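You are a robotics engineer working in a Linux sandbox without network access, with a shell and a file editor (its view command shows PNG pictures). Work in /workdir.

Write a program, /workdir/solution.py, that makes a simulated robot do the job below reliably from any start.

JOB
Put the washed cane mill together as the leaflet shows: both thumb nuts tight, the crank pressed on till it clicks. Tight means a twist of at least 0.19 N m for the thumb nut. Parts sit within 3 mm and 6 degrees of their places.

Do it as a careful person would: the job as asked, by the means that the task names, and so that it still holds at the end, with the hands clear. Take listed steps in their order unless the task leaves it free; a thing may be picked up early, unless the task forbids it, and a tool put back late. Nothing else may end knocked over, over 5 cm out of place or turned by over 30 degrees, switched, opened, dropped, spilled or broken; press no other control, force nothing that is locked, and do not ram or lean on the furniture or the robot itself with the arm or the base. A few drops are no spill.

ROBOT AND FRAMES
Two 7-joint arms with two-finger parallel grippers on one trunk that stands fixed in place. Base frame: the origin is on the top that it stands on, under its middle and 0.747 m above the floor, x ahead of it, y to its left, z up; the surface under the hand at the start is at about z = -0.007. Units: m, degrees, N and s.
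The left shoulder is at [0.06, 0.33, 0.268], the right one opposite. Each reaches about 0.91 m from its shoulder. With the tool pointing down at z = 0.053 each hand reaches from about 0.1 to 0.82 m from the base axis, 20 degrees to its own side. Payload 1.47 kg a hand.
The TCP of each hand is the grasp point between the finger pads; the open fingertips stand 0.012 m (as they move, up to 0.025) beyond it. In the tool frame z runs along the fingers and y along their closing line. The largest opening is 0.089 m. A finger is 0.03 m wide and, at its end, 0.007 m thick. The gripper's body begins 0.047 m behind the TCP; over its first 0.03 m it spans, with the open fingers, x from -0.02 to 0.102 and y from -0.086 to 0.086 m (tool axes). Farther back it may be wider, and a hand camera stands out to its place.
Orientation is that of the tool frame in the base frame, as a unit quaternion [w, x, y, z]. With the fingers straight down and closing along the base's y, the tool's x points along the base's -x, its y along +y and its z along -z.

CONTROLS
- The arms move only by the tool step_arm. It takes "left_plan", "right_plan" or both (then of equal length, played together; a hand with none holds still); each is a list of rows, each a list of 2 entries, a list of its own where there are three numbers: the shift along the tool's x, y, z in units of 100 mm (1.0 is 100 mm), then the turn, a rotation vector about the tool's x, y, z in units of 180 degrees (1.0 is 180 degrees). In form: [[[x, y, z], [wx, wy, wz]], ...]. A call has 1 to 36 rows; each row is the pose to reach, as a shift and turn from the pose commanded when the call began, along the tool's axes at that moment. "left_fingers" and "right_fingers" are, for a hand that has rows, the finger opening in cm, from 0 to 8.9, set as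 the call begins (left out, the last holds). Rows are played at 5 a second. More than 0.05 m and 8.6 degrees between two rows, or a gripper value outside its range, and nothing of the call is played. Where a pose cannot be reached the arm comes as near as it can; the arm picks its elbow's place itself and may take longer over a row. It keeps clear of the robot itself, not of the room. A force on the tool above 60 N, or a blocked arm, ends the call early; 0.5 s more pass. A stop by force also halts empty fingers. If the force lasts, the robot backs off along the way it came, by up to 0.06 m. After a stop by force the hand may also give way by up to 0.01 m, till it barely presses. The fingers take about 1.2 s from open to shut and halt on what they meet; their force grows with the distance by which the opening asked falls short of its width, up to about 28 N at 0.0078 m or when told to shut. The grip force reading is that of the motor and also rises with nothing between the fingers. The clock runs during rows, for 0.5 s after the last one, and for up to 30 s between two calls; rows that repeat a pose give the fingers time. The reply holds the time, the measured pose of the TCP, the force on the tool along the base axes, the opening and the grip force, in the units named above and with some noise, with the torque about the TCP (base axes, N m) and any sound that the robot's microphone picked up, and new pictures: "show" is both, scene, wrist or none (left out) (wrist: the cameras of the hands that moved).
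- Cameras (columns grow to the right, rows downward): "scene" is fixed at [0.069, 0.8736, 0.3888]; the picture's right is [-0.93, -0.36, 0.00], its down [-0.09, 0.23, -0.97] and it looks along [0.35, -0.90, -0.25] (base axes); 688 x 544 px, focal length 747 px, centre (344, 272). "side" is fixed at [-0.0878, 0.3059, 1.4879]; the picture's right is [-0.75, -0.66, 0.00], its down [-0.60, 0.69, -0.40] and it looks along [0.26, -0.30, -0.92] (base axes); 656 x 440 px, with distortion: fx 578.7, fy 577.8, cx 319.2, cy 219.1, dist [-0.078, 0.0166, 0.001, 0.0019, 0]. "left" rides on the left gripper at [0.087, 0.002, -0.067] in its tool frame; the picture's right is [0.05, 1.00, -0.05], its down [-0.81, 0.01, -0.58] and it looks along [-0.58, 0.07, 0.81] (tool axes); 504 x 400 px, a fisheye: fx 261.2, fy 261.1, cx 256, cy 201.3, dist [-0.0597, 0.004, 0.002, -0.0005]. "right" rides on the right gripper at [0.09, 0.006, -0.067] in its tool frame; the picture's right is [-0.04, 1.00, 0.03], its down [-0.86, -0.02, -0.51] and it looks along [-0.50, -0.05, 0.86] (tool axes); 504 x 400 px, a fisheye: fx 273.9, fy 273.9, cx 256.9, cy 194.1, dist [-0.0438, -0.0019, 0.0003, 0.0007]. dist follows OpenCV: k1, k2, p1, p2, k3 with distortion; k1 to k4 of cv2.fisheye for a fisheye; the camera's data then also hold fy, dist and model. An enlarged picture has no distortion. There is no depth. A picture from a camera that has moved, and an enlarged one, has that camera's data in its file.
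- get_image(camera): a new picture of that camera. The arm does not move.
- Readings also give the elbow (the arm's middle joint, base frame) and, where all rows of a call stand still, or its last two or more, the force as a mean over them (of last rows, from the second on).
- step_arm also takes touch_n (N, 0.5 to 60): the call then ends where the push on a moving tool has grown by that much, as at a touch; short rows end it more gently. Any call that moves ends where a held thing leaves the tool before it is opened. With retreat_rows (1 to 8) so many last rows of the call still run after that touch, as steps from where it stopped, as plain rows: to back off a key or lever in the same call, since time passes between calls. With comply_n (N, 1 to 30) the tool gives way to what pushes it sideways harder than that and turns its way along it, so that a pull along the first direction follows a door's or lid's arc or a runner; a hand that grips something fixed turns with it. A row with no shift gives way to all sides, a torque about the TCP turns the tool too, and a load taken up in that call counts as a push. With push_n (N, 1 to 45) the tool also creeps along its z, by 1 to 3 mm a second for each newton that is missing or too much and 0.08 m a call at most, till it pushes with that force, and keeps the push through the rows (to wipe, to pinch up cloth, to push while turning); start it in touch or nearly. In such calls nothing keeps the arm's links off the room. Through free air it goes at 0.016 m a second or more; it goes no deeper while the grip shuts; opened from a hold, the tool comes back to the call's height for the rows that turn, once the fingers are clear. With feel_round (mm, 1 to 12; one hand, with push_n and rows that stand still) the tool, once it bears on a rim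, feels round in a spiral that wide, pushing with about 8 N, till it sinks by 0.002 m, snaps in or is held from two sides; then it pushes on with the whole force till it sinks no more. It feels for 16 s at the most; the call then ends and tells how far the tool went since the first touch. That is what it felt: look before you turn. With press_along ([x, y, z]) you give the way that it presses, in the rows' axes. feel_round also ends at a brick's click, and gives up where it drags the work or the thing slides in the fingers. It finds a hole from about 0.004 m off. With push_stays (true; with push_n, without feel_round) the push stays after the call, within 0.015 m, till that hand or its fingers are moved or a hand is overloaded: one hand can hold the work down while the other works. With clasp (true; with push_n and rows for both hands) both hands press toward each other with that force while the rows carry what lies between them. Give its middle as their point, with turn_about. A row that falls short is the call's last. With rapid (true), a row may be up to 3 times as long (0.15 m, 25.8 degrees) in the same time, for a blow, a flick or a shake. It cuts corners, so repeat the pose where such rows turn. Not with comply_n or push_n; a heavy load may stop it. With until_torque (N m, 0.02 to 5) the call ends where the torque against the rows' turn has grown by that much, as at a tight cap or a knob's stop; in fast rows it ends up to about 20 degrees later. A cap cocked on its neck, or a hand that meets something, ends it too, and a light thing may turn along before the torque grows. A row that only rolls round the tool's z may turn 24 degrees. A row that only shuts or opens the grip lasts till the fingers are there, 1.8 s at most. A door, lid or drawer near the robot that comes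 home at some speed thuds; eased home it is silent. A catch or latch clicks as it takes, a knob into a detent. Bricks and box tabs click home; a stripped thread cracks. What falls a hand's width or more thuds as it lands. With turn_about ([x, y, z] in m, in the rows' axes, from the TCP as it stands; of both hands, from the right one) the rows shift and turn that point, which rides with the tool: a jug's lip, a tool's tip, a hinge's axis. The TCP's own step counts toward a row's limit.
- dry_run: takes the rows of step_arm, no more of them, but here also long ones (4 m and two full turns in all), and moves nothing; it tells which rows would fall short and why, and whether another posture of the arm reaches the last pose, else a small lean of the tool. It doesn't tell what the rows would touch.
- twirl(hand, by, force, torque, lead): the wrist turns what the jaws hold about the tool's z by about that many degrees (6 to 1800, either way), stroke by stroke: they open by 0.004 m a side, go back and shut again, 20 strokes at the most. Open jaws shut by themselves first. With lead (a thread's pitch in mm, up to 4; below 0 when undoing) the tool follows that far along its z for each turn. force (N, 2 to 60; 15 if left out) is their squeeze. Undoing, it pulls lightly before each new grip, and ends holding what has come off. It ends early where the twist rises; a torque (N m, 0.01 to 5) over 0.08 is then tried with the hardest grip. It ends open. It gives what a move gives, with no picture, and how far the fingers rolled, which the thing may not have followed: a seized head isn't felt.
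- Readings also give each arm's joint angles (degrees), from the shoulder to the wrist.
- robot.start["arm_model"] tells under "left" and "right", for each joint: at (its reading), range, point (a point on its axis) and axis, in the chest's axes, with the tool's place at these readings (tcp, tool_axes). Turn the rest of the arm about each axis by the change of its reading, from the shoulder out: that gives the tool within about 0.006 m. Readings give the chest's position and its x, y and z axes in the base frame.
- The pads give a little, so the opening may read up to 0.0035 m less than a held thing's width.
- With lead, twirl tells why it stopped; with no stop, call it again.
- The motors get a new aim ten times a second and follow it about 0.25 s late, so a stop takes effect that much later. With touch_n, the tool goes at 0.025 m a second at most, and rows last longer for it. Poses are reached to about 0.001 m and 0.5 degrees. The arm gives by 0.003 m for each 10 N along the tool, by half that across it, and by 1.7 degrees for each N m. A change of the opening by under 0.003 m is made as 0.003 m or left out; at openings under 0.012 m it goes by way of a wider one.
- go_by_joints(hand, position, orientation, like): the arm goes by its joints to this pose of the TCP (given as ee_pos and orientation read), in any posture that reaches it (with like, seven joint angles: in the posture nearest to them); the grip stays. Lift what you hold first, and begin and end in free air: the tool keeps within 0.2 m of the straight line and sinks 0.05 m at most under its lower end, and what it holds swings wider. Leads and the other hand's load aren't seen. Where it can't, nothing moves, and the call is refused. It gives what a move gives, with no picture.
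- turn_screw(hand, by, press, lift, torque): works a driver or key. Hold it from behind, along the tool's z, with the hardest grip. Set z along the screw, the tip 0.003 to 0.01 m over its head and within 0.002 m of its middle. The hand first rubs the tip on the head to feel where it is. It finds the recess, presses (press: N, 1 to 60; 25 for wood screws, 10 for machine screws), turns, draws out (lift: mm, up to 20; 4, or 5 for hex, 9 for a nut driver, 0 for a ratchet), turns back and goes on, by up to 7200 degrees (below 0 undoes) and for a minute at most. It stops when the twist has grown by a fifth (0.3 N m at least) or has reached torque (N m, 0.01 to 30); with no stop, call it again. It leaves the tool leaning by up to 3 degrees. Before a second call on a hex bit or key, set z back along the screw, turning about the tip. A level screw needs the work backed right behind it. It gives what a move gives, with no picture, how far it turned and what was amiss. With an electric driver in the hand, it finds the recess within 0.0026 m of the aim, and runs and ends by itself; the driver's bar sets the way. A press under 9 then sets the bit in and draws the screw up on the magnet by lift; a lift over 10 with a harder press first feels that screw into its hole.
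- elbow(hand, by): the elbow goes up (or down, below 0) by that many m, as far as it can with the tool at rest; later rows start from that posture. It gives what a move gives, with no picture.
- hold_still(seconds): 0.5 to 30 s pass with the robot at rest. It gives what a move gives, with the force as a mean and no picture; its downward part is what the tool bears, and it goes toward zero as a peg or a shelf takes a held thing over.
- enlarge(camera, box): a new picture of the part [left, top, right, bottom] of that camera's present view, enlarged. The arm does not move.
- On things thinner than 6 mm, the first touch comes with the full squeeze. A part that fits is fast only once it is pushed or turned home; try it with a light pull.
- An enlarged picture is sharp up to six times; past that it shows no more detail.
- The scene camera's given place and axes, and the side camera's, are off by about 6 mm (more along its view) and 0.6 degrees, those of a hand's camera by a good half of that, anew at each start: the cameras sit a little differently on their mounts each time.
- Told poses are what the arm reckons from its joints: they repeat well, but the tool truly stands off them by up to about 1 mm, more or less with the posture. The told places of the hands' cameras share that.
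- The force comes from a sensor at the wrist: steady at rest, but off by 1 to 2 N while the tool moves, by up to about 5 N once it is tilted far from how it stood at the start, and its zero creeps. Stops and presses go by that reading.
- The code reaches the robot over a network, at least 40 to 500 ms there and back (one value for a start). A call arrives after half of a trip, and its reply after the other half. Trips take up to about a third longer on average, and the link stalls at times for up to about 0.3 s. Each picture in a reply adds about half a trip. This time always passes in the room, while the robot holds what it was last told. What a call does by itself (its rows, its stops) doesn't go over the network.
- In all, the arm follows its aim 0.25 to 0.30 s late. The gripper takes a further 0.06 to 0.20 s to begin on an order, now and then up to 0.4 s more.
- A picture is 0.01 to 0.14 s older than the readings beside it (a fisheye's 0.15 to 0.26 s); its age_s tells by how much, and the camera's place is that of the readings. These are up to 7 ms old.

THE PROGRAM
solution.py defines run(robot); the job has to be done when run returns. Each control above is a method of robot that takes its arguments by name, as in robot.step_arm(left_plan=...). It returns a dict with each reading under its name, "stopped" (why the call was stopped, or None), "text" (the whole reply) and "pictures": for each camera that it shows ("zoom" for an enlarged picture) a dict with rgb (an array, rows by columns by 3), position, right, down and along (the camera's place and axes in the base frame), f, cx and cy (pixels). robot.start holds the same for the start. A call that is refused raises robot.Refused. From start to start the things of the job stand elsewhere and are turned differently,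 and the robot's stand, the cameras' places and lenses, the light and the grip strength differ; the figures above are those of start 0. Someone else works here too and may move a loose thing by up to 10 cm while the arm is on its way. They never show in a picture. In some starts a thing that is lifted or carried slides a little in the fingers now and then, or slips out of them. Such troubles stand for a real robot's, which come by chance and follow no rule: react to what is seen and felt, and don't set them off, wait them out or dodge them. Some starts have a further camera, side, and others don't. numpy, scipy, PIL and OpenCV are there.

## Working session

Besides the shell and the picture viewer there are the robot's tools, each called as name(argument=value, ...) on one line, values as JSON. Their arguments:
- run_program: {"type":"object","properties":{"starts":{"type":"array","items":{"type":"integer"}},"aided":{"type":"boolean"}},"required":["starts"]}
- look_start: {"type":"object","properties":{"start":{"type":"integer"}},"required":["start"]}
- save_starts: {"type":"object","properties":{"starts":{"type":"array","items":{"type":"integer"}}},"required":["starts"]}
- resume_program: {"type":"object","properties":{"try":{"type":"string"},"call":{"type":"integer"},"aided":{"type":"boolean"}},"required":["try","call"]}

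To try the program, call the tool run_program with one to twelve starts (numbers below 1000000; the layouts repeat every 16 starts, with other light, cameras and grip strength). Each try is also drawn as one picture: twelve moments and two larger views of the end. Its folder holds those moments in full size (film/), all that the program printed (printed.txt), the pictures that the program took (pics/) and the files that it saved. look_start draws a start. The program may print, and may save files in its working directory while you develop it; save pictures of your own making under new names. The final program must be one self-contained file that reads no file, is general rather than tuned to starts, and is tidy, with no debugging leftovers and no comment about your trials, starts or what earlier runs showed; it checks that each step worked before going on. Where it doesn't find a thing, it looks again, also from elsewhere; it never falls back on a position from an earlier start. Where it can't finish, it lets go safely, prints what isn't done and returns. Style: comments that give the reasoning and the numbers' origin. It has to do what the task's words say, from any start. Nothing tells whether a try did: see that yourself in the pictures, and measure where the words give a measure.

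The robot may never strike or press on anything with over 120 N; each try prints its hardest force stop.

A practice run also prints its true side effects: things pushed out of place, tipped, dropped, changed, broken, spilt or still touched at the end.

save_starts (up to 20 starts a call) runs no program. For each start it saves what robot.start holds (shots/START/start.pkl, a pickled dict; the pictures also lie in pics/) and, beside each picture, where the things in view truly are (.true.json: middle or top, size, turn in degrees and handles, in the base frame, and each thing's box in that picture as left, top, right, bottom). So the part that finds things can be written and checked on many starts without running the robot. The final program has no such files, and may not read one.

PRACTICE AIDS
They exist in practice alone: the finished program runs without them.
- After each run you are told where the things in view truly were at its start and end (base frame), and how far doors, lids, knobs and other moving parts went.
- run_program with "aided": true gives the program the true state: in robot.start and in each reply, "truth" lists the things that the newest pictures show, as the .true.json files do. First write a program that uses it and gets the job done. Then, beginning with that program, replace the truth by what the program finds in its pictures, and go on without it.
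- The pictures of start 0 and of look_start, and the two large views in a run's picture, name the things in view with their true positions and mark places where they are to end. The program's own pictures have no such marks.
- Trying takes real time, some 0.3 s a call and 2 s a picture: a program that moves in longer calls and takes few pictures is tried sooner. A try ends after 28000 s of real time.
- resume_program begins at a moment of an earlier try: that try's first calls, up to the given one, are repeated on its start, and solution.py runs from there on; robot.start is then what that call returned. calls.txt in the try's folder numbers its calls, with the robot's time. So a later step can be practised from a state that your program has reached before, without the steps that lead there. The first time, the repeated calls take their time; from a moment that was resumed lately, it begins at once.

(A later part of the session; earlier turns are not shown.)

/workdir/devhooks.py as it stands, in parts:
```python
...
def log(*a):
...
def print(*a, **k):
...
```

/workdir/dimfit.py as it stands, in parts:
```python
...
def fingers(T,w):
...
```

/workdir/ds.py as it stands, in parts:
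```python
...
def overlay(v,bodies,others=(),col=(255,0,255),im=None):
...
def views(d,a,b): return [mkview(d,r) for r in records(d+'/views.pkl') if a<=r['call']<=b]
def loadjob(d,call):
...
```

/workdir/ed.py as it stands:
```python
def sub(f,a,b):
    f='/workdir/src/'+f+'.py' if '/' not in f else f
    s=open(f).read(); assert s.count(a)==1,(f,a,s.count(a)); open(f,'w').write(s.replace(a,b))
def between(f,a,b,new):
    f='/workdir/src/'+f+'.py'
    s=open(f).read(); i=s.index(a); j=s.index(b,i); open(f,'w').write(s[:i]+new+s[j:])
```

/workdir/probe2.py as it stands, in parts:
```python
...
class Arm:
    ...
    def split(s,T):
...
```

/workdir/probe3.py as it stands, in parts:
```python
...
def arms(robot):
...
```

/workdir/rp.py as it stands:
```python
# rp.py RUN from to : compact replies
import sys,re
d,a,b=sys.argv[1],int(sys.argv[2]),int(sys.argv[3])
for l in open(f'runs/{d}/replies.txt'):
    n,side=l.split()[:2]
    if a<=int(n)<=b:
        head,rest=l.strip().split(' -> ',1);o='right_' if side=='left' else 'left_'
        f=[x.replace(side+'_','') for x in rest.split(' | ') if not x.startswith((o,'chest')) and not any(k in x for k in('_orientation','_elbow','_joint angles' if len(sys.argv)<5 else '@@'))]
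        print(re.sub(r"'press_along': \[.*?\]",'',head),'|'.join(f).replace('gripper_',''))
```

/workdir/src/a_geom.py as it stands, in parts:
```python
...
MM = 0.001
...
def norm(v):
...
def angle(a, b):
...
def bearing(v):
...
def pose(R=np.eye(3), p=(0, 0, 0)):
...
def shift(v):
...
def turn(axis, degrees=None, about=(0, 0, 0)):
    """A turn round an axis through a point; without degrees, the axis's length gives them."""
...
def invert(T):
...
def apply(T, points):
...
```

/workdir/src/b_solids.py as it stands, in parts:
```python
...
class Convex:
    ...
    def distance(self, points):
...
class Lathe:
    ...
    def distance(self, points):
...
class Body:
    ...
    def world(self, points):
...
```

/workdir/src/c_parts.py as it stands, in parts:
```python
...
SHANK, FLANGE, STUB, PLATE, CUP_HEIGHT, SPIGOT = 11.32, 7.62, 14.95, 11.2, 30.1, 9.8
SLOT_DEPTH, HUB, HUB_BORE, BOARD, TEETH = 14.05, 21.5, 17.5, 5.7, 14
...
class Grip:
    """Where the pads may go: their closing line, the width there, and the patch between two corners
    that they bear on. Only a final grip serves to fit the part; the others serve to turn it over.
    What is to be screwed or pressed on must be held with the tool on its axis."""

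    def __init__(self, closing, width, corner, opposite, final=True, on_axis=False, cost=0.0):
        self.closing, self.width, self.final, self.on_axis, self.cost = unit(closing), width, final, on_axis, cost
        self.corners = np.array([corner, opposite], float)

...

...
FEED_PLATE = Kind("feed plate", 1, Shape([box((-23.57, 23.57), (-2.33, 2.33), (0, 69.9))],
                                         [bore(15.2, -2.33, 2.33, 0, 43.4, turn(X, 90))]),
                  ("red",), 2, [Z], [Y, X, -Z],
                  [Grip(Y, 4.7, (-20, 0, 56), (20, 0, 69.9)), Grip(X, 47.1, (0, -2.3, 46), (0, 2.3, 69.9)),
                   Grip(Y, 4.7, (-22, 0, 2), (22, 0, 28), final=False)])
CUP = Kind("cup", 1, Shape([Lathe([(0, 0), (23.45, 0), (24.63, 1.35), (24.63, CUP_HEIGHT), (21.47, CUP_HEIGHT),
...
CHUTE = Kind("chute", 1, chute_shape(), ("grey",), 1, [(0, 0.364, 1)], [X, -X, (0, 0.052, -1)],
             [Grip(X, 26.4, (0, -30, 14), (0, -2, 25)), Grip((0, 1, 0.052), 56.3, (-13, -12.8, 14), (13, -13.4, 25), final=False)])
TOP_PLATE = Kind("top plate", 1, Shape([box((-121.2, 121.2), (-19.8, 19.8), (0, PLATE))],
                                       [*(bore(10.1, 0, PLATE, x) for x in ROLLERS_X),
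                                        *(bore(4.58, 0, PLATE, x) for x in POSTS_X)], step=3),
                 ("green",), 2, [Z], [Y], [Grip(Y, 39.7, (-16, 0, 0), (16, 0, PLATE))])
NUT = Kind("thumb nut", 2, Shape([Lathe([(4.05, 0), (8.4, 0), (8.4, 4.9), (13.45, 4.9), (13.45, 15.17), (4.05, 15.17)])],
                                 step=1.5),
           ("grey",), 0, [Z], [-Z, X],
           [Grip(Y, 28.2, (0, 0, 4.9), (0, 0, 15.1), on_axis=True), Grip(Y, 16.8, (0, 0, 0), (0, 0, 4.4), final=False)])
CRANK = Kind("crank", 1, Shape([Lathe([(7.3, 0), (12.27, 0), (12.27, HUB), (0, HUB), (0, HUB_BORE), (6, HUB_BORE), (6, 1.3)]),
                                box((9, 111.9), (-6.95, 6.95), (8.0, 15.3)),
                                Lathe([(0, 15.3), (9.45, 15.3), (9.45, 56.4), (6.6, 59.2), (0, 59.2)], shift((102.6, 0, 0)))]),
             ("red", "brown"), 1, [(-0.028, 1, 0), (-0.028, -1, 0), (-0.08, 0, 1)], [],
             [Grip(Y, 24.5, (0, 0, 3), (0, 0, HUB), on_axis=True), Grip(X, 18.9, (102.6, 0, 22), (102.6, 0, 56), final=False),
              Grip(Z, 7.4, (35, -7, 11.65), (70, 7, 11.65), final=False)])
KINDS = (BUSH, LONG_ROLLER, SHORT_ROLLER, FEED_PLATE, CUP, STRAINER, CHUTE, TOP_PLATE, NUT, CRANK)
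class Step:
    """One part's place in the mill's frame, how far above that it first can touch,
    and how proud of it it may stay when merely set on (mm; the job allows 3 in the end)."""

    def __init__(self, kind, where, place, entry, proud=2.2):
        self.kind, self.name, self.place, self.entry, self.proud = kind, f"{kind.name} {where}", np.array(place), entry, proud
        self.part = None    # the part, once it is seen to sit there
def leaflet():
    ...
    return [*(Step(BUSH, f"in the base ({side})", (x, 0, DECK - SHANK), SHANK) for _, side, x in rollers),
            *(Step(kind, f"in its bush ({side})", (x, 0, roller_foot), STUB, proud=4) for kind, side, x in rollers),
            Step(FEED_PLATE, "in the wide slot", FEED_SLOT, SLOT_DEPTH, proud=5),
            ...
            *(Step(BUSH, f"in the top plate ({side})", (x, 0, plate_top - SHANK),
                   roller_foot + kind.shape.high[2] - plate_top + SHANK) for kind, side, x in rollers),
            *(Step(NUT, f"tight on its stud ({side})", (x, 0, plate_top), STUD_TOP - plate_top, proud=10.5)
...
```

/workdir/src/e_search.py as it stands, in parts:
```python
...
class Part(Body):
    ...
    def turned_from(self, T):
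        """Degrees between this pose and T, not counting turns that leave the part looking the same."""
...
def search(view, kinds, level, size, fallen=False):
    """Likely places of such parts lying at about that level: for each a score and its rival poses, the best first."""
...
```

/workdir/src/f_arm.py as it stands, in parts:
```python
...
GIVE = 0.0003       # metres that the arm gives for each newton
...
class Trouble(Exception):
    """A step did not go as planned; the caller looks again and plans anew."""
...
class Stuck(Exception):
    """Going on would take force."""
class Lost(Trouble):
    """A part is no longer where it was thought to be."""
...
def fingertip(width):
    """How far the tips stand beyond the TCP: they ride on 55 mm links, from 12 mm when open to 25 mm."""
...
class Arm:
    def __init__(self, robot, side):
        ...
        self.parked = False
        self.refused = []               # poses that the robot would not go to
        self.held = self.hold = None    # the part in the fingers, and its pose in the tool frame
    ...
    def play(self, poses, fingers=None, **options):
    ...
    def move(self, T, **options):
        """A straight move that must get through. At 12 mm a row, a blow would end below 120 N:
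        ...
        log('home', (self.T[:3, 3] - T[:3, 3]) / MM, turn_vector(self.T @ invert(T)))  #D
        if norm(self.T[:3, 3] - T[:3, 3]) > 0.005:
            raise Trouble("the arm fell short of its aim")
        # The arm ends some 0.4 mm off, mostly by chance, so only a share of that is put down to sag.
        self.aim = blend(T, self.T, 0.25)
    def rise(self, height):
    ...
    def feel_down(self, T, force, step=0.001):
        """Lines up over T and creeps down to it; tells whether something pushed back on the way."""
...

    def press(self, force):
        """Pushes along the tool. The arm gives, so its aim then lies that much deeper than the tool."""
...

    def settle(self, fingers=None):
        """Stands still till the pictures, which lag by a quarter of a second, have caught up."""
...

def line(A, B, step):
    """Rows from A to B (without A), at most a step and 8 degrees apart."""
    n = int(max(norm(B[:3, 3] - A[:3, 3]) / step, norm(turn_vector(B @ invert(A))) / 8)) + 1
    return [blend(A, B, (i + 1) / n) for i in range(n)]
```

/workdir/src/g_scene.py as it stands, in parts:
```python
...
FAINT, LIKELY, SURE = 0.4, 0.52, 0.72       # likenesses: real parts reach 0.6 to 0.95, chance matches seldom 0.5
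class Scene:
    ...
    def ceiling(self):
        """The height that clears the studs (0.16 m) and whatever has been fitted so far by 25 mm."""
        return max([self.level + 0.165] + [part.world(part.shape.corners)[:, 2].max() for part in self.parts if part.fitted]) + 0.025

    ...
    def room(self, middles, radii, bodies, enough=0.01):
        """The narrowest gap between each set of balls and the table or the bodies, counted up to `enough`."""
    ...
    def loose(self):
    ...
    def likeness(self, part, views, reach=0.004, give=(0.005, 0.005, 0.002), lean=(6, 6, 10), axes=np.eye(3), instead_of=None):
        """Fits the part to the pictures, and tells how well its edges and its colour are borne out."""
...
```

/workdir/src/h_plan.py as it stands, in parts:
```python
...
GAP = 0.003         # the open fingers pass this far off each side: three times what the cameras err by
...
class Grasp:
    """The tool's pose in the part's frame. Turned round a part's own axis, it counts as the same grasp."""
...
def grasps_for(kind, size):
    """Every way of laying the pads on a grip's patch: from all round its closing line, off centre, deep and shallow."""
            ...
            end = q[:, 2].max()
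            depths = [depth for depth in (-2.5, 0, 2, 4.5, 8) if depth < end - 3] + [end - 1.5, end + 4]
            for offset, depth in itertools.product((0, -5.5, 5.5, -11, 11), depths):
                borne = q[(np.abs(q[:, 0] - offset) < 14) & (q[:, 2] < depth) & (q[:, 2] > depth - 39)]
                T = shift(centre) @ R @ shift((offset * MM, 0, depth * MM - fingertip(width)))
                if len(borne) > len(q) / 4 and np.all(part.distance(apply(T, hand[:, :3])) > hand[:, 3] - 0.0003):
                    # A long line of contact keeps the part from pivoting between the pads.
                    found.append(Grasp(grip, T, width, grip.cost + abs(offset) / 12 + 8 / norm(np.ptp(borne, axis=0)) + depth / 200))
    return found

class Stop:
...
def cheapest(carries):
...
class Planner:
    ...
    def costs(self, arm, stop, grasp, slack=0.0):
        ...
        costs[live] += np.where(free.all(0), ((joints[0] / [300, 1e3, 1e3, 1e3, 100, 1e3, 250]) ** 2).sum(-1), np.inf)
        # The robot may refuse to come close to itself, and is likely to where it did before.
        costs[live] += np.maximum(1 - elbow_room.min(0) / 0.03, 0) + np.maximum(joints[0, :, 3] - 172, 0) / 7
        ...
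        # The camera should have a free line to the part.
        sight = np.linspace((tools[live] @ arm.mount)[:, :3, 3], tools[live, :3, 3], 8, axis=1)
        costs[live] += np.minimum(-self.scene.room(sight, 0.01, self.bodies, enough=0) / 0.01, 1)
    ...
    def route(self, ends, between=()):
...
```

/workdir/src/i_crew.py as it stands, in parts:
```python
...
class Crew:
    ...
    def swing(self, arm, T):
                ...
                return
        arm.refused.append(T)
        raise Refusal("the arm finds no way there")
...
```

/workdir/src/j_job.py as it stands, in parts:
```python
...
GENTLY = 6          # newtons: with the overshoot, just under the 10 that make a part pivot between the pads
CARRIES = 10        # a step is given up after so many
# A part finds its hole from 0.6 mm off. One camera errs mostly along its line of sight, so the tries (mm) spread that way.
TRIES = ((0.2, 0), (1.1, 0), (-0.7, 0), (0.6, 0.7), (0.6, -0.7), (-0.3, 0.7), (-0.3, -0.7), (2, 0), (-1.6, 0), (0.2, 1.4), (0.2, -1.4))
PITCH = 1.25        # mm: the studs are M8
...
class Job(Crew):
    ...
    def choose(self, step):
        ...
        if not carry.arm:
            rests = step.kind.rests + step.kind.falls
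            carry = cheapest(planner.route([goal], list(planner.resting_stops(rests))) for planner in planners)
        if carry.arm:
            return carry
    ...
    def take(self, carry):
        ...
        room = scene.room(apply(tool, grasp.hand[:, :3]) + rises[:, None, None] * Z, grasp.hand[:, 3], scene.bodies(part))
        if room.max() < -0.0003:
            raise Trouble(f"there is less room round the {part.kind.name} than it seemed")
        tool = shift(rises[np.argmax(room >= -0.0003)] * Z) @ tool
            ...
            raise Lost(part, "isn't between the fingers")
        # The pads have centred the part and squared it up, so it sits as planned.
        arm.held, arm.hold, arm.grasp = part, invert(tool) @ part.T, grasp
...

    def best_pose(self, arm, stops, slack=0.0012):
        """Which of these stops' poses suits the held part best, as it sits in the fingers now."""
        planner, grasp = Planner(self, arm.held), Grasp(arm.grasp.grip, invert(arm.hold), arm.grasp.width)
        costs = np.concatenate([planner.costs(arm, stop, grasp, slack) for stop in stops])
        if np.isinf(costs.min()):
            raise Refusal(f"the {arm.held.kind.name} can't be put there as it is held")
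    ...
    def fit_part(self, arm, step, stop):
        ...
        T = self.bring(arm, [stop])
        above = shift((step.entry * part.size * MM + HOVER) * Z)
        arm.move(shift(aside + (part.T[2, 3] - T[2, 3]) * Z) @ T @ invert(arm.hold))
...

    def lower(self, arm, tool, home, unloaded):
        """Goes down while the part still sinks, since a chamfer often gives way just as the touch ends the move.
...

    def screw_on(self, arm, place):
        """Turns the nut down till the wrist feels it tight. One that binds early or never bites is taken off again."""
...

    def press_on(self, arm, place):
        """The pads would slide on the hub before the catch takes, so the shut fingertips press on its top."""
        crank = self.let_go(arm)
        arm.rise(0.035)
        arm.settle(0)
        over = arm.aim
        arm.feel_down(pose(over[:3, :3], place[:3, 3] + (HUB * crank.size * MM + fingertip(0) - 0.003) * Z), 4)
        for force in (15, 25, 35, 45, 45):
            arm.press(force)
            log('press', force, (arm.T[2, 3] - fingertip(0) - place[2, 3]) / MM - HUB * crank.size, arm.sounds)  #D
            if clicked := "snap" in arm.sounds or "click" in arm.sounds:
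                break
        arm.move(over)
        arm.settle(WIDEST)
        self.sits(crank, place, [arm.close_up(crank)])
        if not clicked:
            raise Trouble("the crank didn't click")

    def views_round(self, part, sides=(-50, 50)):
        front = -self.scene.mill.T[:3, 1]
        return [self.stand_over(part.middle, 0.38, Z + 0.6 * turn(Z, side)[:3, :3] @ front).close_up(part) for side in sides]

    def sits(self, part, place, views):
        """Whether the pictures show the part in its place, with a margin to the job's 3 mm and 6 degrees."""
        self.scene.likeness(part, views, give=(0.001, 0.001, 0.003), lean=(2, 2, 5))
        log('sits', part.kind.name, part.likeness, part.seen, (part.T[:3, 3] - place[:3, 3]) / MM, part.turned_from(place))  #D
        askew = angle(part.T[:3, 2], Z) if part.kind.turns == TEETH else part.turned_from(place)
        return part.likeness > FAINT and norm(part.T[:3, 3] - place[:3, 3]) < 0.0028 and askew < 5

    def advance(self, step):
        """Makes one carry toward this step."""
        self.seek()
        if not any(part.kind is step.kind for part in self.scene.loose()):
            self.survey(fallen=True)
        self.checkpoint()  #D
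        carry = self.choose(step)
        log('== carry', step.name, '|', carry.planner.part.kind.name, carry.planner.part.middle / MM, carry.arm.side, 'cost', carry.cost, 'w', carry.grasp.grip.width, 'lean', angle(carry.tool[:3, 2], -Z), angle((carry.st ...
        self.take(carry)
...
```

View /workdir/v/a.png

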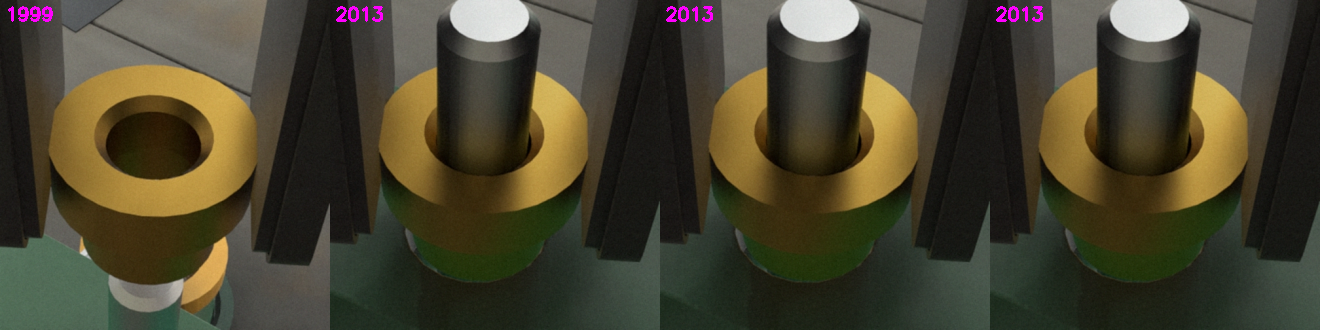

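```bash
cd /workdir && export OPENBLAS_NUM_THREADS=1 && cat > st.py <<'EOF'
import re,glob,sys,collections,numpy as np
S=collections.defaultdict(list)
for f in glob.glob(f'runs/{sys.argv[1]}_start*/log.txt'):
    for l in open(f):
        if m:=re.search(r'\] sits (\D+) (\S+) \d+ \[(.*)\] (\S+)',l): S[m[1]].append((float(m[2]),*map(float,m[3].split()),float(m[4])))
for k,v in S.items():
    v=np.array(v); print(k[:11].ljust(11),len(v),'like',v[:,0].min(),'xy',np.sort(np.hypot(v[:,1],v[:,2]))[-3:].round(1),'z',np.median(v[:,3]).round(1),np.sort(v[:,3])[[0,-2,-1]].round(1) if len(v)>1 else '','ang',np.median(v[:,4]).round(1),np.sort(v[:,4])[-4:].round(1))
EOF
python3 st.py 026; cat > t0.py <<'EOF'
from ed import *
between('f_arm','    def press(self, force):','    def settle(','''    def press(self, force, T=None):
        """Pushes plumb down, while it turns to T if that is given, and lets off again.
        The push leaves the aim up to 0.8 mm deeper for each newton; with no load, the aim is where the tool is."""
        unloaded = self.force
        self.play([self.aim] * 8 if T is None else line(self.aim, T, 0.002, 4) + [T], push_n=force, press_along=(-self.aim[2, :3]).tolist())
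        log('pressed', force, self.T[:3, 3] / MM, self.force - unloaded, self.torque)  #D
        for _ in range(8):
            if norm(load := self.force - unloaded) > 2.5:
                self.play([shift(GIVE * load) @ self.aim] * 2)
        self.aim = pose(self.aim[:3, :3], self.T[:3, 3])

''')
sub('f_arm','''def line(A, B, step):
    """Rows from A to B (without A), at most a step and 8 degrees apart."""''','''def line(A, B, step, degrees=8):
    """Rows from A to B (without A), at most a step and so many degrees apart."""''')
sub('f_arm',"invert(A))) / 8)) + 1","invert(A))) / degrees)) + 1")
sub('f_arm','''> 0.005:
            raise Trouble("the arm fell short''','''> 0.005:
            self.aim = self.T
            raise Trouble("the arm fell short''')
sub('f_arm',"self.refused = []               # poses that the robot would not go to","self.shunned = []               # poses that the robot would not go to, or from which a grasp failed")
sub('i_crew',"arm.refused.append","arm.shunned.append")
sub('h_plan',"        # The robot may refuse to come close to itself, and is likely to where it did before.","        # The robot may refuse to come close to itself. And what went wrong once is likely to again.")
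sub('h_plan',"arm.refused","arm.shunned")
sub('h_plan',"tools[live, :3, 3], 8, axis=1)","placed.middle, 9, axis=1)[:, :-2]")
between('h_plan','            depths = [depth for','    return found','''            depths = [depth for depth in (-2.5, 0, 2, 4.5, 8) if depth < end - 3] + [end - 1.5, end + 4]
            for offset, depth in ((-15, 1), (15, 1)) if grip.pinch else itertools.product((0, -5.5, 5.5, -11, 11), depths):
                borne = q[(np.abs(q[:, 0] - offset) < 14 + 2 * grip.pinch) & (q[:, 2] < depth) & (q[:, 2] > depth - 39)]
                T = shift(centre) @ R @ shift((offset * MM, 0, depth * MM - fingertip(width)))
                if len(borne) > len(q) / 4 and np.all(part.distance(apply(T, hand[:, :3])) > hand[:, 3] - 0.0003):
                    # A long line of contact keeps the part from pivoting between the pads.
                    found.append(Grasp(grip, T, width, grip.cost + abs(offset) / 12 + 8 / norm(np.ptp(borne, axis=0)) + depth / 200))
''')
sub('c_parts','''must be held with the tool on its axis."""''','''must be held with the tool on its axis.
    A pinch uses just the pads' corners, so that a leaning hand gets at something flat on the table."""''')
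sub('c_parts',"on_axis=False, cost=0.0):","on_axis=False, pinch=False, cost=0.0):")
sub('c_parts',"self.corners = np.array([corner, opposite], float)","self.corners, self.pinch = np.array([corner, opposite], float), pinch")
sub('c_parts',"(22, 0, 28), final=False)])","(22, 0, 28), final=False),\n                   Grip(X, 47.1, (0, -2.3, 42), (0, 2.3, 47), final=False, pinch=True)])")
sub('c_parts',"[Grip(Y, 39.7, (-16, 0, 0), (16, 0, PLATE))])","\n                 [Grip(Y, 39.7, (-16, 0, 0), (16, 0, PLATE)), Grip(Z, PLATE, (-16, -19, PLATE / 2), (16, 19, PLATE / 2), final=False)])")
sub('c_parts',"[Z], [Y], \n","[Z], [Y],\n")
sub('c_parts','''how far above that it first can touch,
    and how proud''','''how far above that it can meet a rim,
    and how proud''')
sub('c_parts','''place, entry, proud=2.2):
        self.kind, self.name, self.place, self.entry, self.proud = kind, f"{kind.name} {where}", np.array(place), entry, proud''','''place, *rims, proud=2.2):
        self.kind, self.name, self.place, self.rims, self.proud = kind, f"{kind.name} {where}", np.array(place), np.array(rims), proud''')
sub('c_parts',"STUB, proud=4)","STUB)")
sub('c_parts',"- plate_top + SHANK) for","- plate_top + SHANK, SHANK) for")
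sub('j_job',"above = shift((step.entry * part.size * MM + HOVER) * Z)","above = shift((step.rims[0] * part.size * MM + HOVER) * Z)")
sub('j_job','''            rests = step.kind.rests + step.kind.falls
            carry = cheapest(planner.route([goal], list(planner.resting_stops(rests))) for planner in planners)
''','''            # It may have to be turned over by stages, or be brought into the open just as it lies.
            rests = step.kind.rests + step.kind.falls
            carry = cheapest(planner.route([goal], list(planner.resting_stops([*rests, pose(planner.part.T[:3, :3])])))
                             for planner in planners)
''')
sub('j_job','''        if room.max() < -0.0003:
''','''        arm.shunned.append(shift(lift * Z) @ tool)
        if room.max() < -0.0003:
''')
sub('j_job','''        # The pads have centred the part''','''        arm.shunned.pop()
        # The pads have centred the part''')
sub('j_job','''CARRIES = 10 ''','''FIRMLY = 16         # for a part that its seat already guides; the pads hold about 20
CARRIES = 10 ''')
sub('j_job',"TRIES = ((0.2, 0), (1.1, 0), (-0.7, 0), (0.6, 0.7), (0.6, -0.7), (-0.3, 0.7), (-0.3, -0.7), (2, 0), (-1.6, 0), (0.2, 1.4), (0.2, -1.4))",
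"TRIES = ((0, 0), (1, 0), (-1, 0), (2, 0), (-2, 0), (0.5, 0.9), (0.5, -0.9), (-0.5, 0.9), (-0.5, -0.9),\n         (1.5, 0.9), (1.5, -0.9), (-1.5, 0.9), (-1.5, -0.9), (3, 0), (-3, 0))")
between('j_job','    def lower(self','    def screw_on(','''    def lower(self, arm, place, home, unloaded):
        """Goes down while the part still sinks, since a chamfer often gives way just as the touch ends the move.
        The hand yields to sideways force, whose friction would hold the part up."""
        before = np.inf
        while home < arm.held.T[2, 3] < before - 0.0004:
            before, (x, y, _) = arm.held.T[2, 3], GIVE * (arm.force - unloaded)
            arm.feel_down(shift((x, y, place[2, 3] - 0.002 - before)) @ arm.aim, GENTLY)
            log('in', (0, 0), (arm.held.T[:3, 3] - place[:3, 3]) @ np.array([np.cross(Z, arm.T[:3, 1]), arm.T[:3, 1], Z]).T / MM, (arm.force - unloaded) @ arm.T[:3, :3])  #D

    def twists(self, arm, T):
        """Up to four turns of 15 degrees, the way that the hand has more room for, round the held part's axis."""
        heading = bearing((arm.held.T @ invert(T))[:3, 0])
        free = np.isfinite(self.held_costs(arm, [Stop(turn(Z, heading, T[:3, 3]) @ T, 24)], 0.001))
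        count, way = max((np.cumprod(free[way::way][:4]).sum(), way) for way in (1, -1))
        return (turn(Z, 15 * way, arm.held.T[:3, 3]) for _ in range(count))

    def insert(self, arm, step, T):
        """Lowers the held part into its place, which it returns. Where it meets a rim, it tries again close by."""
        part = arm.held
        rims = T[2, 3] + step.rims * part.size * MM
        clear = rims[0] + 0.003
        for x, y in TRIES:
            self.measure_hold(arm)
            place, across = self.as_seen(arm, step, self.best_pose(arm, [Stop(T, 1)], 0.002)), arm.T[:3, 1]
            arm.move(shift((x * np.cross(Z, across) + y * across) * MM + (clear - T[2, 3]) * Z) @ place @ invert(arm.hold))
            log('try', (x, y))  #D
            home, unloaded = place[2, 3] + step.proud * MM, arm.force
            self.lower(arm, place, home, unloaded)
            # Twisting takes up the friction, so that a round part slides down its chamfer.
            # Besides, a bush isn't quite round: it binds in its hole over 35 degrees of a quarter turn.
            for twist in () if step.kind.turns else self.twists(arm, T):
                if part.T[2, 3] > home:
                    log('twist')  #D
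                    arm.press(4, twist @ arm.aim)
                    self.lower(arm, place, home, unloaded)
            if home < part.T[2, 3] < rims[0] - 0.0055:
                log('firm')  #D
                arm.press(FIRMLY)
                self.lower(arm, place, home, unloaded)
            # The hand may also have got down because the part gave way in the fingers.
            self.measure_hold(arm)
            if part.T[2, 3] < home + 0.0007 and angle(part.T[:3, 2], Z) < 5:
                return place
            # A bush stays on its axle for the next try: wedged in the top plate, it could lift that off the studs.
            clear = min(rims[rims > part.T[2, 3] - 0.004], default=rims[0]) + 0.003
            arm.rise(clear - (arm.aim @ arm.hold)[2, 3])
        raise Trouble(f"the {step.kind.name} won't go in")

''')
sub('j_job','''    def best_pose(self, arm, stops, slack=0.0012):
        """Which of these stops' poses suits the held part best, as it sits in the fingers now."""
        planner, grasp = Planner(self, arm.held), Grasp(arm.grasp.grip, invert(arm.hold), arm.grasp.width)
        costs = np.concatenate([planner.costs(arm, stop, grasp, slack) for stop in stops])
''','''    def held_costs(self, arm, stops, slack):
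        """The costs of these stops' poses for the held part, as it sits in the fingers now."""
        planner, grasp = Planner(self, arm.held), Grasp(arm.grasp.grip, invert(arm.hold), arm.grasp.width)
        return np.concatenate([planner.costs(arm, stop, grasp, slack) for stop in stops])

    def best_pose(self, arm, stops, slack=0.0012):
        costs = self.held_costs(arm, stops, slack)
''')
sub('j_job','''        self.scene.likeness(part, views, give=(0.001, 0.001, 0.003), lean=(2, 2, 5))
''','''        if self.scene.likeness(part, views, give=(0.001, 0.001, 0.003), lean=(2, 2, 5)) < LIKELY and len(views) > 1:
            # It may lean in its seat, where no search of the table would find it.
            leaning = [Part(part.kind, shift(up * Z) @ turn((x, y, 0), about=place[:3, 3]) @ place, part.size)
                       for x in range(-14, 15, 7) for y in range(-14, 15, 7) for up in (0.003, 0.01)]
            best = max(part, *leaning, key=lambda trial: self.scene.likeness(trial, views, instead_of=part))
            part.T, part.likeness = best.T, best.likeness
''')
sub('j_job','''        askew = angle(part.T[:3, 2], Z) if part.kind.turns == TEETH else part.turned_from(place)
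        return part.likeness > FAINT and norm(part.T[:3, 3] - place[:3, 3]) < 0.0028 and askew < 5''','''        # A roller that leans by 2 degrees is 3 mm off at its teeth, and in its neighbour's way.
        straight = angle(part.T[:3, 2], Z) < 2 if part.kind.turns == TEETH else part.turned_from(place) < 5
        return part.likeness > FAINT and norm(part.T[:3, 3] - place[:3, 3]) < 0.0028 and straight''')
EOF
python3 t0.py; grep -n "^def turn" -A8 src/a_geom.py; grep -n "entry" src/*.py; sed -n '/^class Part/,/^def /p' src/e_search.py
```

```text
bush        44 like 0.88 xy [1.1 1.1 1.2] z -0.0 [-1.4  0.6  0.8] ang 0.2 [0.5 0.5 0.5 0.5]
long-axle r 12 like 0.68 xy [0.8 1.  1.2] z -1.0 [-1.9  2.9  3. ] ang 0.3 [0.5 2.4 2.7 2.9]
short-axle  21 like 0.17 xy [0.9 1.4 1.7] z -0.8 [-1.8  5.4  5.4] ang 0.2 [ 0.4  0.4 11.3 12.6]
feed plate  9 like 0.33 xy [1.3 1.6 1.9] z 0.2 [-1.7  0.7  1.1] ang 0.5 [0.7 0.9 1.  1.2]
cup         8 like 0.88 xy [0.9 0.9 1. ] z 0.6 [0.1 0.7 0.9] ang 0.1 [0.1 0.1 0.1 0.2]
strainer    7 like 0.89 xy [1.  1.1 1.4] z 0.7 [-0.1  1.   1. ] ang 0.1 [0.1 0.1 0.1 0.1]
chute       7 like 0.45 xy [1.5 2.2 2.7] z 0.4 [0.1 0.5 2.2] ang 0.8 [0.8 0.8 0.9 3.2]
top plate   7 like 0.83 xy [0.6 0.6 0.7] z 0.2 [-0.4  0.3  0.4] ang 0.4 [0.4 0.5 0.6 0.6]
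crank       1 like 0.54 xy [3.] z 1.1  ang 4.6 [4.6]
58:def turn(axis, degrees=None, about=(0, 0, 0)):
59-    """A turn round an axis through a point; without degrees, the axis's length gives them."""
60-    vector = np.asarray(axis, float) if degrees is None else unit(axis) * degrees
61-    R = cv2.Rodrigues(np.radians(vector))[0]
62-    return pose(R, about - R @ about)
63-
64-
65:def turn_vector(T):
66-    return Rotation.from_matrix(T[..., :3, :3]).as_rotvec(degrees=True)
67-
68-
69-def swing(a, b, about=(0, 0, 0)):
70-    """The smallest turn that takes direction a to direction b."""
71-    return turn(np.cross(a, b) + 1e-12, angle(a, b), about)
72-
73-
class Part(Body):
    def __init__(self, kind, T, size):
        super().__init__(kind.shape, T, size)
        self.kind, self.fitted, self.likeness = kind, False, 1.0

    @property
    def bottom(self):
        return self.world(self.shape.hull)[:, 2].min()

    def twin(self):
        """What is easily taken for this part: a roller with the other axle, or the part itself upside down."""
        if self.kind.turns == TEETH:
            return Part(LONG_ROLLER if self.kind is SHORT_ROLLER else SHORT_ROLLER, self.T, self.size)
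        if not self.kind.turns or self.kind is FEED_PLATE:
            return Part(self.kind, turn(self.T[:3, 0], 180, self.middle) @ self.T, self.size)
        return None

    def square_up(self):
        """A part that stands upright to within what the cameras err by does so exactly."""
        if self.T[2, 2] > 0 and np.ptp(self.world(self.shape.skin * [1, 1, 0])[:, 2]) < 0.0026:
            self.T = swing(self.T[:3, 2], Z, self.middle) @ self.T

    def overlaps(self, other):
        apart = norm(self.middle - other.middle)
        return apart < 0.012 or apart < self.radius + other.radius and any(
            np.mean(a.distance(b.world(b.shape.core)) < 0) > 0.08 for a, b in ((self, other), (other, self)))

    def turned_from(self, T):
        """Degrees between this pose and T, not counting turns that leave the part looking the same."""
        lean = angle(self.T[:3, 2], T[:3, 2])
        if not self.kind.turns or lean > 90:
            return lean
        spin = turn_vector(invert(T) @ swing(self.T[:3, 2], T[:3, 2]) @ self.T)[2]
        return np.hypot(lean, wrap(spin, 360 / self.kind.turns))


def colour_gains(views):
```

```bash
cd /workdir && export OPENBLAS_NUM_THREADS=1 && python3 rp.py 026_start9 822 831 | cut -c1-150; python3 rp.py 026_start0 703 712 | cut -c1-150 | sed -n '1p;5,9p'; tail -12 runs/026_start6/log.txt | grep -v home| cut -c1-120;  cat > t1.py <<'EOF'
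from ds import *
d='runs/026_start6'; job,step=loadjob(d,9999); sc=job.scene; v=views(d,700,9999)[-1]
p=Part(CRANK,job.goal(step),sc.mill.size)
F=sorted(glob.glob(d+'/film/*.png')); im=cv2.imread(d+'/film.png'); print(im.shape)
cv2.imwrite('v/a.png',overlay(v,[p])[::-1,::-1,::-1])
EOF
python3 t1.py
```

```text
822 left step_arm {'touch_n': 6} t: 1640.4|ee_pos: [0.3312, 0.1271, 0.1888]|ft_force: [1.5, -0.3, 2.6]|torque: [-0.09, -0.2, 0.02]|width: 0.0244|force
824 left step_arm {'left_fingers': 3.05422212593009} t: 1643.0|ee_pos: [0.3311, 0.1271, 0.1887]|ft_force: [0.3, -0.2, -0.5]|mean force: [0.28, -0.29, 
825 left step_arm {} t: 1644.5|ee_pos: [0.3301, 0.1276, 0.2219]|ft_force: [0.4, -0.1, -0.6]|torque: [-0.03, 0.05, -0.01]|width: 0.03|force: 0.0|left j
826 left step_arm {'left_fingers': 0.0} t: 1646.1|ee_pos: [0.3302, 0.1276, 0.2218]|ft_force: [0.4, 0.0, -0.6]|mean force: [0.33, -0.05, -0.56]|torque:
827 left step_arm {} t: 1648.0|ee_pos: [0.3307, 0.1159, 0.2211]|ft_force: [0.2, 0.1, -0.1]|torque: [-0.02, 0.02, 0.01]|width: 0.0|force: 21.4|left joi
828 left step_arm {'touch_n': 4} t: 1652.0|ee_pos: [0.3315, 0.1161, 0.2111]|ft_force: [0.5, -0.3, 0.6]|torque: [0.01, 0.05, -0.01]|width: 0.0|force: 2
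829 left step_arm {'push_n': 15} t: 1654.3|ee_pos: [0.334, 0.1118, 0.211]|ft_force: [-1.0, 3.3, 13.5]|mean force: [-1.08, 4.38, 12.5]|torque: [0.08, 0
830 left step_arm {'push_n': 25} t: 1656.7|ee_pos: [0.3353, 0.1093, 0.2107]|ft_force: [-3.7, 7.5, 23.9]|mean force: [-3.75, 7.53, 22.55]|torque: [0.2,
831 left step_arm {'push_n': 35} t: 1659.0|ee_pos: [0.3379, 0.1052, 0.2094]|ft_force: [-3.6, 9.1, 33.3]|mean force: [-4.87, 9.65, 31.89]|torque: [0.26
703 left step_arm {'touch_n': 6} t: 1283.0|ee_pos: [0.3308, -0.1393, 0.1901]|ft_force: [-0.7, -0.1, 2.5]|torque: [0.12, 0.0, 0.0]|width: 0.0252|force:
708 left step_arm {} t: 1288.5|ee_pos: [0.3304, -0.1384, 0.2221]|ft_force: [-0.4, -0.6, -1.1]|torque: [0.09, -0.06, 0.0]|width: 0.0|force: 22.4|left j
709 left step_arm {'touch_n': 4} t: 1293.4|ee_pos: [0.3305, -0.1384, 0.2056]|ft_force: [-0.1, -0.7, 0.2]|torque: [0.1, -0.03, 0.0]|width: 0.0|force: 2
710 left step_arm {'push_n': 15} t: 1295.5|ee_pos: [0.331, -0.1396, 0.2053]|ft_force: [-1.3, 0.6, 14.5]|mean force: [-1.37, 1.1, 12.74]|torque: [0.02,
711 left step_arm {'push_n': 25} t: 1297.7|ee_pos: [0.3312, -0.1397, 0.2051]|ft_force: [-4.2, 6.5, 25.7]|mean force: [-3.98, 6.11, 24.32]|torque: [0.0
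712 left step_arm {'push_n': 35} t: 1299.9|ee_pos: [0.3316, -0.1403, 0.2041]|ft_force: [-6.4, 9.5, 34.3]|mean force: [-6.09, 9.65, 33.42]|torque: [0.0
[1627s c861 cpu88] hold 0.64 145 [ 0.27 -0.07 -1.4 ] [-0.51  0.86  0.28]
[1627s c862 cpu88] host 0.98 65 [ 0.47 -0.07  0.3 ]
[1629s c863 cpu88] try (0.2, 0)
[1634s c864 cpu88] in (0, 0) [ 0.22 -0.57  0.82] [-0.63  0.85 -4.99]
[1634s c865 cpu88] hold 0.57 137 [-0.07  0.21 -2.02] [-0.17  2.21  0.37]
[1648s c871 cpu88] press 15 0.25 heard: snap
[1652s c874 cpu88] sits crank 0.54 211 [-0.66 -2.97  1.06] 4.58
[1658s c876 cpu88] END
(1000, 1280, 3)
```

View /workdir/v/a.png

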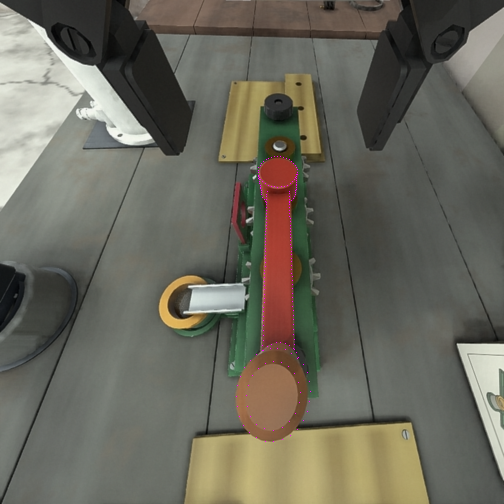

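```bash
cd /workdir && export OPENBLAS_NUM_THREADS=1 && awk '/== carry crank.*final/{n++} n==1' runs/026_start9/log.txt | grep -E "\] (hold|host|==|closed)" | cut -c1-160; python3 rp.py 026_start9 831 831 | cut -c100-200; python3 - <<'EOF'
import cv2,numpy as np,glob
im=cv2.imread('/workdir/runs/026_start9/film.png'); cv2.imwrite('/workdir/v/a.png',im[600:])
EOF
```

```text
[1604s c802 cpu91] == carry crank clicked onto the long axle | crank [460.07  39.35  24.95] left cost 4.8 w 24.5 lean 4.37 0.03 final
[1620s c811 cpu91] closed 24.8 for 24.54 [ 0.2 -0.1 -0.3]
[1625s c813 cpu91] hold 0.64 153 [ 2.3   0.32 26.06] [ -1.   -27.1    1.77]
[1629s c816 cpu92] hold 0.69 218 [0.2  0.81 2.97] [ 0.45 -4.09  1.23]
[1633s c819 cpu92] hold 0.77 264 [-0.24  0.49  0.04] [ 0.62 -0.1   0.02]
[1633s c820 cpu92] host 0.91 58 [ 0.51 -0.02 -0.17]
[1640s c823 cpu92] hold 0.77 265 [0.12 0.52 0.7 ] [ 0.55 -0.36  0.25]
3.3]|mean force: [-4.87, 9.65, 31.89]|torque: [0.26, 0.25, -0.04]|width: 0.0|force: 21.8|left joints 
```

View /workdir/v/a.png

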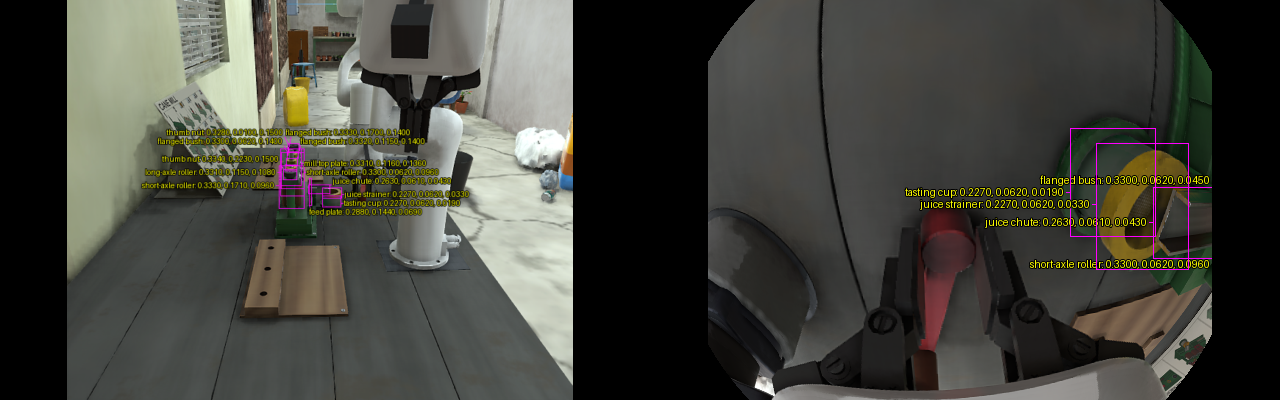

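```bash
cd /workdir && export OPENBLAS_NUM_THREADS=1 && cat > t0.py <<'EOF'
from ed import *
between('j_job','    def press_on(','    def views_round(','''    def press_on(self, arm, place):
        """The pads would slide on the hub before the catch takes, so the shut fingertips press on its top."""
        crank = self.let_go(arm)
        arm.rise(0.04)
        arm.settle(0)
        on_top = pose((swing(arm.aim[:3, 2], -Z) @ arm.aim)[:3, :3], place[:3, 3] + (HUB * crank.size * MM + fingertip(0)) * Z)
        arm.move(shift(0.01 * Z) @ on_top)
        arm.feel_down(shift(-0.003 * Z) @ on_top, 4)
        for force in (15, 25, 35, 45, 45):
            arm.press(force)
            log('press', force, (arm.T[:3, 3] - on_top[:3, 3]) / MM, arm.sounds)  #D
            if clicked := "snap" in arm.sounds or "click" in arm.sounds:
                break
        self.withdraw(arm)
        for _ in range(3):
            sits = self.sits(crank, place, self.views_round(crank))
            if not clicked:
                raise Trouble("the crank didn't click") if crank.likeness > FAINT else Lost(crank, "fell off")
            if sits:
                return
            self.attempt(functools.partial(self.wind, arm, crank, place))
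        raise Stuck("the crank has clicked, but isn't seen to stand as the leaflet shows")

    def wind(self, arm, crank, place):
        """Turns the fitted crank by its hub till it points the right way."""
        end = place @ arm.grasp.T
        start = turn(Z, bearing(crank.T[:3, 0] @ place[:3, :3]), place[:3, 3]) @ end
        self.travel(arm, shift(0.08 * Z) @ start)
        arm.settle(arm.grasp.width + 4 * GAP)
        arm.move(shift(0.025 * Z) @ start)
        if not arm.feel_down(start, GENTLY, step=0.004):
            arm.settle(0)
            arm.play(line(arm.aim, end, 0.002, 2), until_torque=0.3)
            arm.settle(arm.grasp.width + 4 * GAP)
        self.withdraw(arm)

''')
sub('g_scene',"for part in self.parts if part.fitted]) + 0.025","for part in self.parts if not part.held]) + 0.025")
EOF
python3 t0.py; grep -n "ceiling" src/*.py | cut -c1-190
```

```text
src/g_scene.py:20:    def ceiling(self):
src/h_plan.py:71:        return max(self.scene.ceiling - Part(self.part.kind, T, self.part.size).bottom, 0.06)
src/i_crew.py:65:            usable = easy & (poses[:, 2, 3] > self.scene.ceiling + 0.03)
src/j_job.py:163:        height = self.scene.ceiling - min(arm.T[2, 3] - 0.03, arm.held.bottom if arm.held else np.inf)
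```

```bash
cd /workdir && export OPENBLAS_NUM_THREADS=1 && cat > t0.py <<'EOF'
from ed import *
sub('g_scene',"for part in self.parts if not part.held]) + 0.025","for part in self.parts if part.fitted]) + 0.025")
sub('j_job','''            if clicked := "snap" in arm.sounds or "click" in arm.sounds:
                break
''','''            if "snap" in arm.sounds or "click" in arm.sounds:
                crank.fitted = True
                break
''')
sub('j_job',"            if not clicked:\n","            if not crank.fitted:\n")
EOF
python3 t0.py; cat > t_fall.py <<'EOF'
from ds import *
np.set_printoptions(precision=1,suppress=True,linewidth=200)
import re
def chain(job,step):
    out=[]
    job.locate=lambda *a:None; job.views_round=lambda *a:[]
    for k in range(5):
        try: c=job.choose(step)
        except Trouble as e: return out+['FAIL']
        out.append('%s%.0f/%.0f>%.0f'%(c.arm.side[0],c.grasp.grip.width,angle(c.tool[:3,2],-Z),angle((c.stop.T@c.grasp.T)[:3,2],-Z)))
        if c.stop.final:
            T=c.stop.poses[c.planner.costs(c.arm,c.stop,c.grasp).argmin()]@c.grasp.T
            return out+['h%.0f'%bearing(T[:3,0]@job.scene.mill.T[:3,:3])]
        c.planner.part.T=c.stop.T
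    return out+['LOOP']
for d,c in (('runs/026_start12',99999),('runs/026_start12',736),('runs/026_start13',99999)): print(d,chain(*loadjob(d,c)))
d='runs/026_start6'
calls={}
for l in open(d+'/log.txt'):
    if '== carry' in l: calls[re.search(r'\| (.*?) \[',l)[1]]=int(re.search(r' c(\d+)',l)[1])
for K in KINDS:
    for rest in K.rests+K.falls:
        if rest[2,2]>.999: continue
        job,step=loadjob(d,calls[K.name]); sc=job.scene
        p=[p for p in sc.loose() if p.kind is K][0]; sc.parts=[q for q in sc.parts if q.fitted or q is p]
        p.T=shift(sc.mill.world((-60,170,0)))@turn(Z,30)@rest; p.T=shift((sc.level-p.bottom)*Z)@p.T
        t=time.time(); print(K.name,rest[2,:3],*chain(job,step),'%.0fs'%(time.time()-t))
EOF
python3 t_fall.py
```

```text
runs/026_start12 ['l47/0>0', 'r47/45>45', 'r47/0>0', 'h-90']
runs/026_start12 ['r47/0>0', 'h-90']
runs/026_start13 ['l28/23>51', 'r28/25>0', 'h150']
bush [1. 0. 0.] r26/15>145 l26/40>30 l26/0>0 h45 7s
bush [0.9 0.  0.3] l26/41>30 l26/0>0 h45 3s
bush [-0.  0. -1.] l19/30>60 l26/61>30 l26/0>0 h45 5s
long-axle roller [1.  0.  0.1] l11/25>60 l11/0>0 h45 7s
short-axle roller [1.  0.  0.1] l47/5>175 r11/55>30 h105 6s
feed plate [-0.  1.  0.] l47/30>60 r47/0>0 h-90 5s
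feed plate [1. 0. 0.] FAIL 23s
feed plate [-0.  0. -1.] FAIL 17s
cup [-0.  0. -1.] l49/30>60 r49/60>30 h-135 6s
cup [1. 0. 0.] l49/0>180 r49/60>30 h-135 14s
strainer [-0.  0. -1.] l52/30>60 r52/60>30 h-135 4s
strainer [1. 0. 0.] l52/47>45 h-45 4s
chute [-0.   0.3  0.9] l26/20>0 h-90 1s
chute [1. 0. 0.] FAIL 0s
chute [-1.  0.  0.] FAIL 0s
chute [ 0.   0.1 -1. ] FAIL 0s
top plate [-0.  1.  0.] FAIL 0s
thumb nut [-0.  0. -1.] FAIL 1s
thumb nut [1. 0. 0.] FAIL 0s
crank [-0.  1.  0.] r7/2>2 l19/30>60 l24/5>0 h0 6s
crank [-0. -1.  0.] l19/30>60 l24/5>0 h0 1s
crank [-0.1  0.   1. ] l24/5>0 h0 0s
```

```bash
cd /workdir && export OPENBLAS_NUM_THREADS=1; cat > t1.py <<'EOF'
from ds import *
import re
np.set_printoptions(precision=1,suppress=True,linewidth=200)
d='runs/026_start6'
calls={}
for l in open(d+'/log.txt'):
    if '== carry' in l: calls[re.search(r'\| (.*?) \[',l)[1]]=int(re.search(r' c(\d+)',l)[1])
for K in (NUT,CHUTE,TOP_PLATE,FEED_PLATE):
    job,step=loadjob(d,calls[K.name]); sc=job.scene
    p=[p for p in sc.loose() if p.kind is K][0]; sc.parts=[q for q in sc.parts if q.fitted or q is p]
    G=grasps_for(K,p.size); print(K.name,len(G),[sum(g.grip is x for g in G) for x in K.grips])
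    pl=Planner(job,p); F=[]
    for rest in K.rests+K.falls:
        T=shift((0.3,0.55,0))@rest; T=shift((sc.level-Part(K,T,p.size).bottom)*Z)@T; st=Stop(T,pl.turns)
        F.append([np.isfinite(pl.rough_costs(job.arms[0],st,st.poses@g.T,g.hand).min()) for g in G])
    F=np.array(F,int); print([r[2,:3] for r in K.rests+K.falls]); print(F@F.T)
EOF
python3 t1.py
```

```text
thumb nut 319 [306, 13]
[array([0., 0., 1.]), array([-0.,  0., -1.]), array([1., 0., 0.])]
[[ 57   0   0]
 [  0  38   0]
 [  0   0 114]]
chute 2960 [1476, 1484]
[array([-0. ,  0.3,  0.9]), array([1., 0., 0.]), array([-1.,  0.,  0.]), array([ 0. ,  0.1, -1. ])]
[[296   0   0   0]
 [  0 304   0   0]
 [  0   0 304   0]
 [  0   0   0 128]]
top plate 916 [458, 458]
[array([0., 0., 1.]), array([-0.,  1.,  0.])]
[[ 26   0]
 [  0 336]]
feed plate 2071 [671, 641, 711, 48]
[array([0., 0., 1.]), array([-0.,  1.,  0.]), array([1., 0., 0.]), array([-0.,  0., -1.])]
[[705   6 202   0]
 [  6  30   0   4]
 [202   0 836 134]
 [  0   4 134 470]]
```

```bash
cd /workdir && export OPENBLAS_NUM_THREADS=1 && cat > t1.py <<'EOF'
from ds import *
np.set_printoptions(precision=1,suppress=True,linewidth=200)
K=NUT; G=grasps_for(K,1.0)
def clear(K,rest,g):
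    T=shift(-Part(K,rest,1.).bottom*Z)@rest; tools=Stop(T,K.turns if K.turns in(1,2) else 24).poses@g.T
    c=(apply(tools,g.hand[:,:3])[...,2]-g.hand[:,3]).min(1)/MM
    return np.where((angle(tools[:,:3,2],-Z)<62)&(abs(tools[:,2,1])<.5),c,-99).max()
C=np.array([[clear(K,r,g) for r in K.rests+K.falls] for g in G])
for a in (0,1):
  for i in np.argsort(-np.minimum(C[:,a],C[:,2]))[:8:2]: print(C[i],G[i].T[:3,2].round(2),apply(invert(G[i].T),np.array((0,0,.01)))/MM-(0,0,fingertip(G[i].width)/MM))
EOF
python3 t1.py
```

```text
[ -0.3 -99.    1.1] [-0.9  0.  -0.5] [-5.5  0.  -1.1]
[  1.3 -99.   -1.1] [-0.5  0.  -0.9] [ 0.  0. -0.]
[ -1.5 -99.    3.7] [ 0.5  0.  -0.9] [-5.5  0.   0. ]
[  4.5 -99.   -1.7] [ 0.9  0.  -0.5] [11.   0.  -1.1]
[-99.   -0.4  -1.7] [-0.9  0.   0.5] [11.   0.  -1.1]
[-99.   -2.9  -2.4] [0.7 0.  0.7] [-5.5  0.   0. ]
[-99.   -3.5  -1.1] [0.5 0.  0.9] [-0.  0.  0.]
[-99.   -4.4  -3.9] [-0.7  0.   0.7] [ 5.5  0.  -2.1]
```

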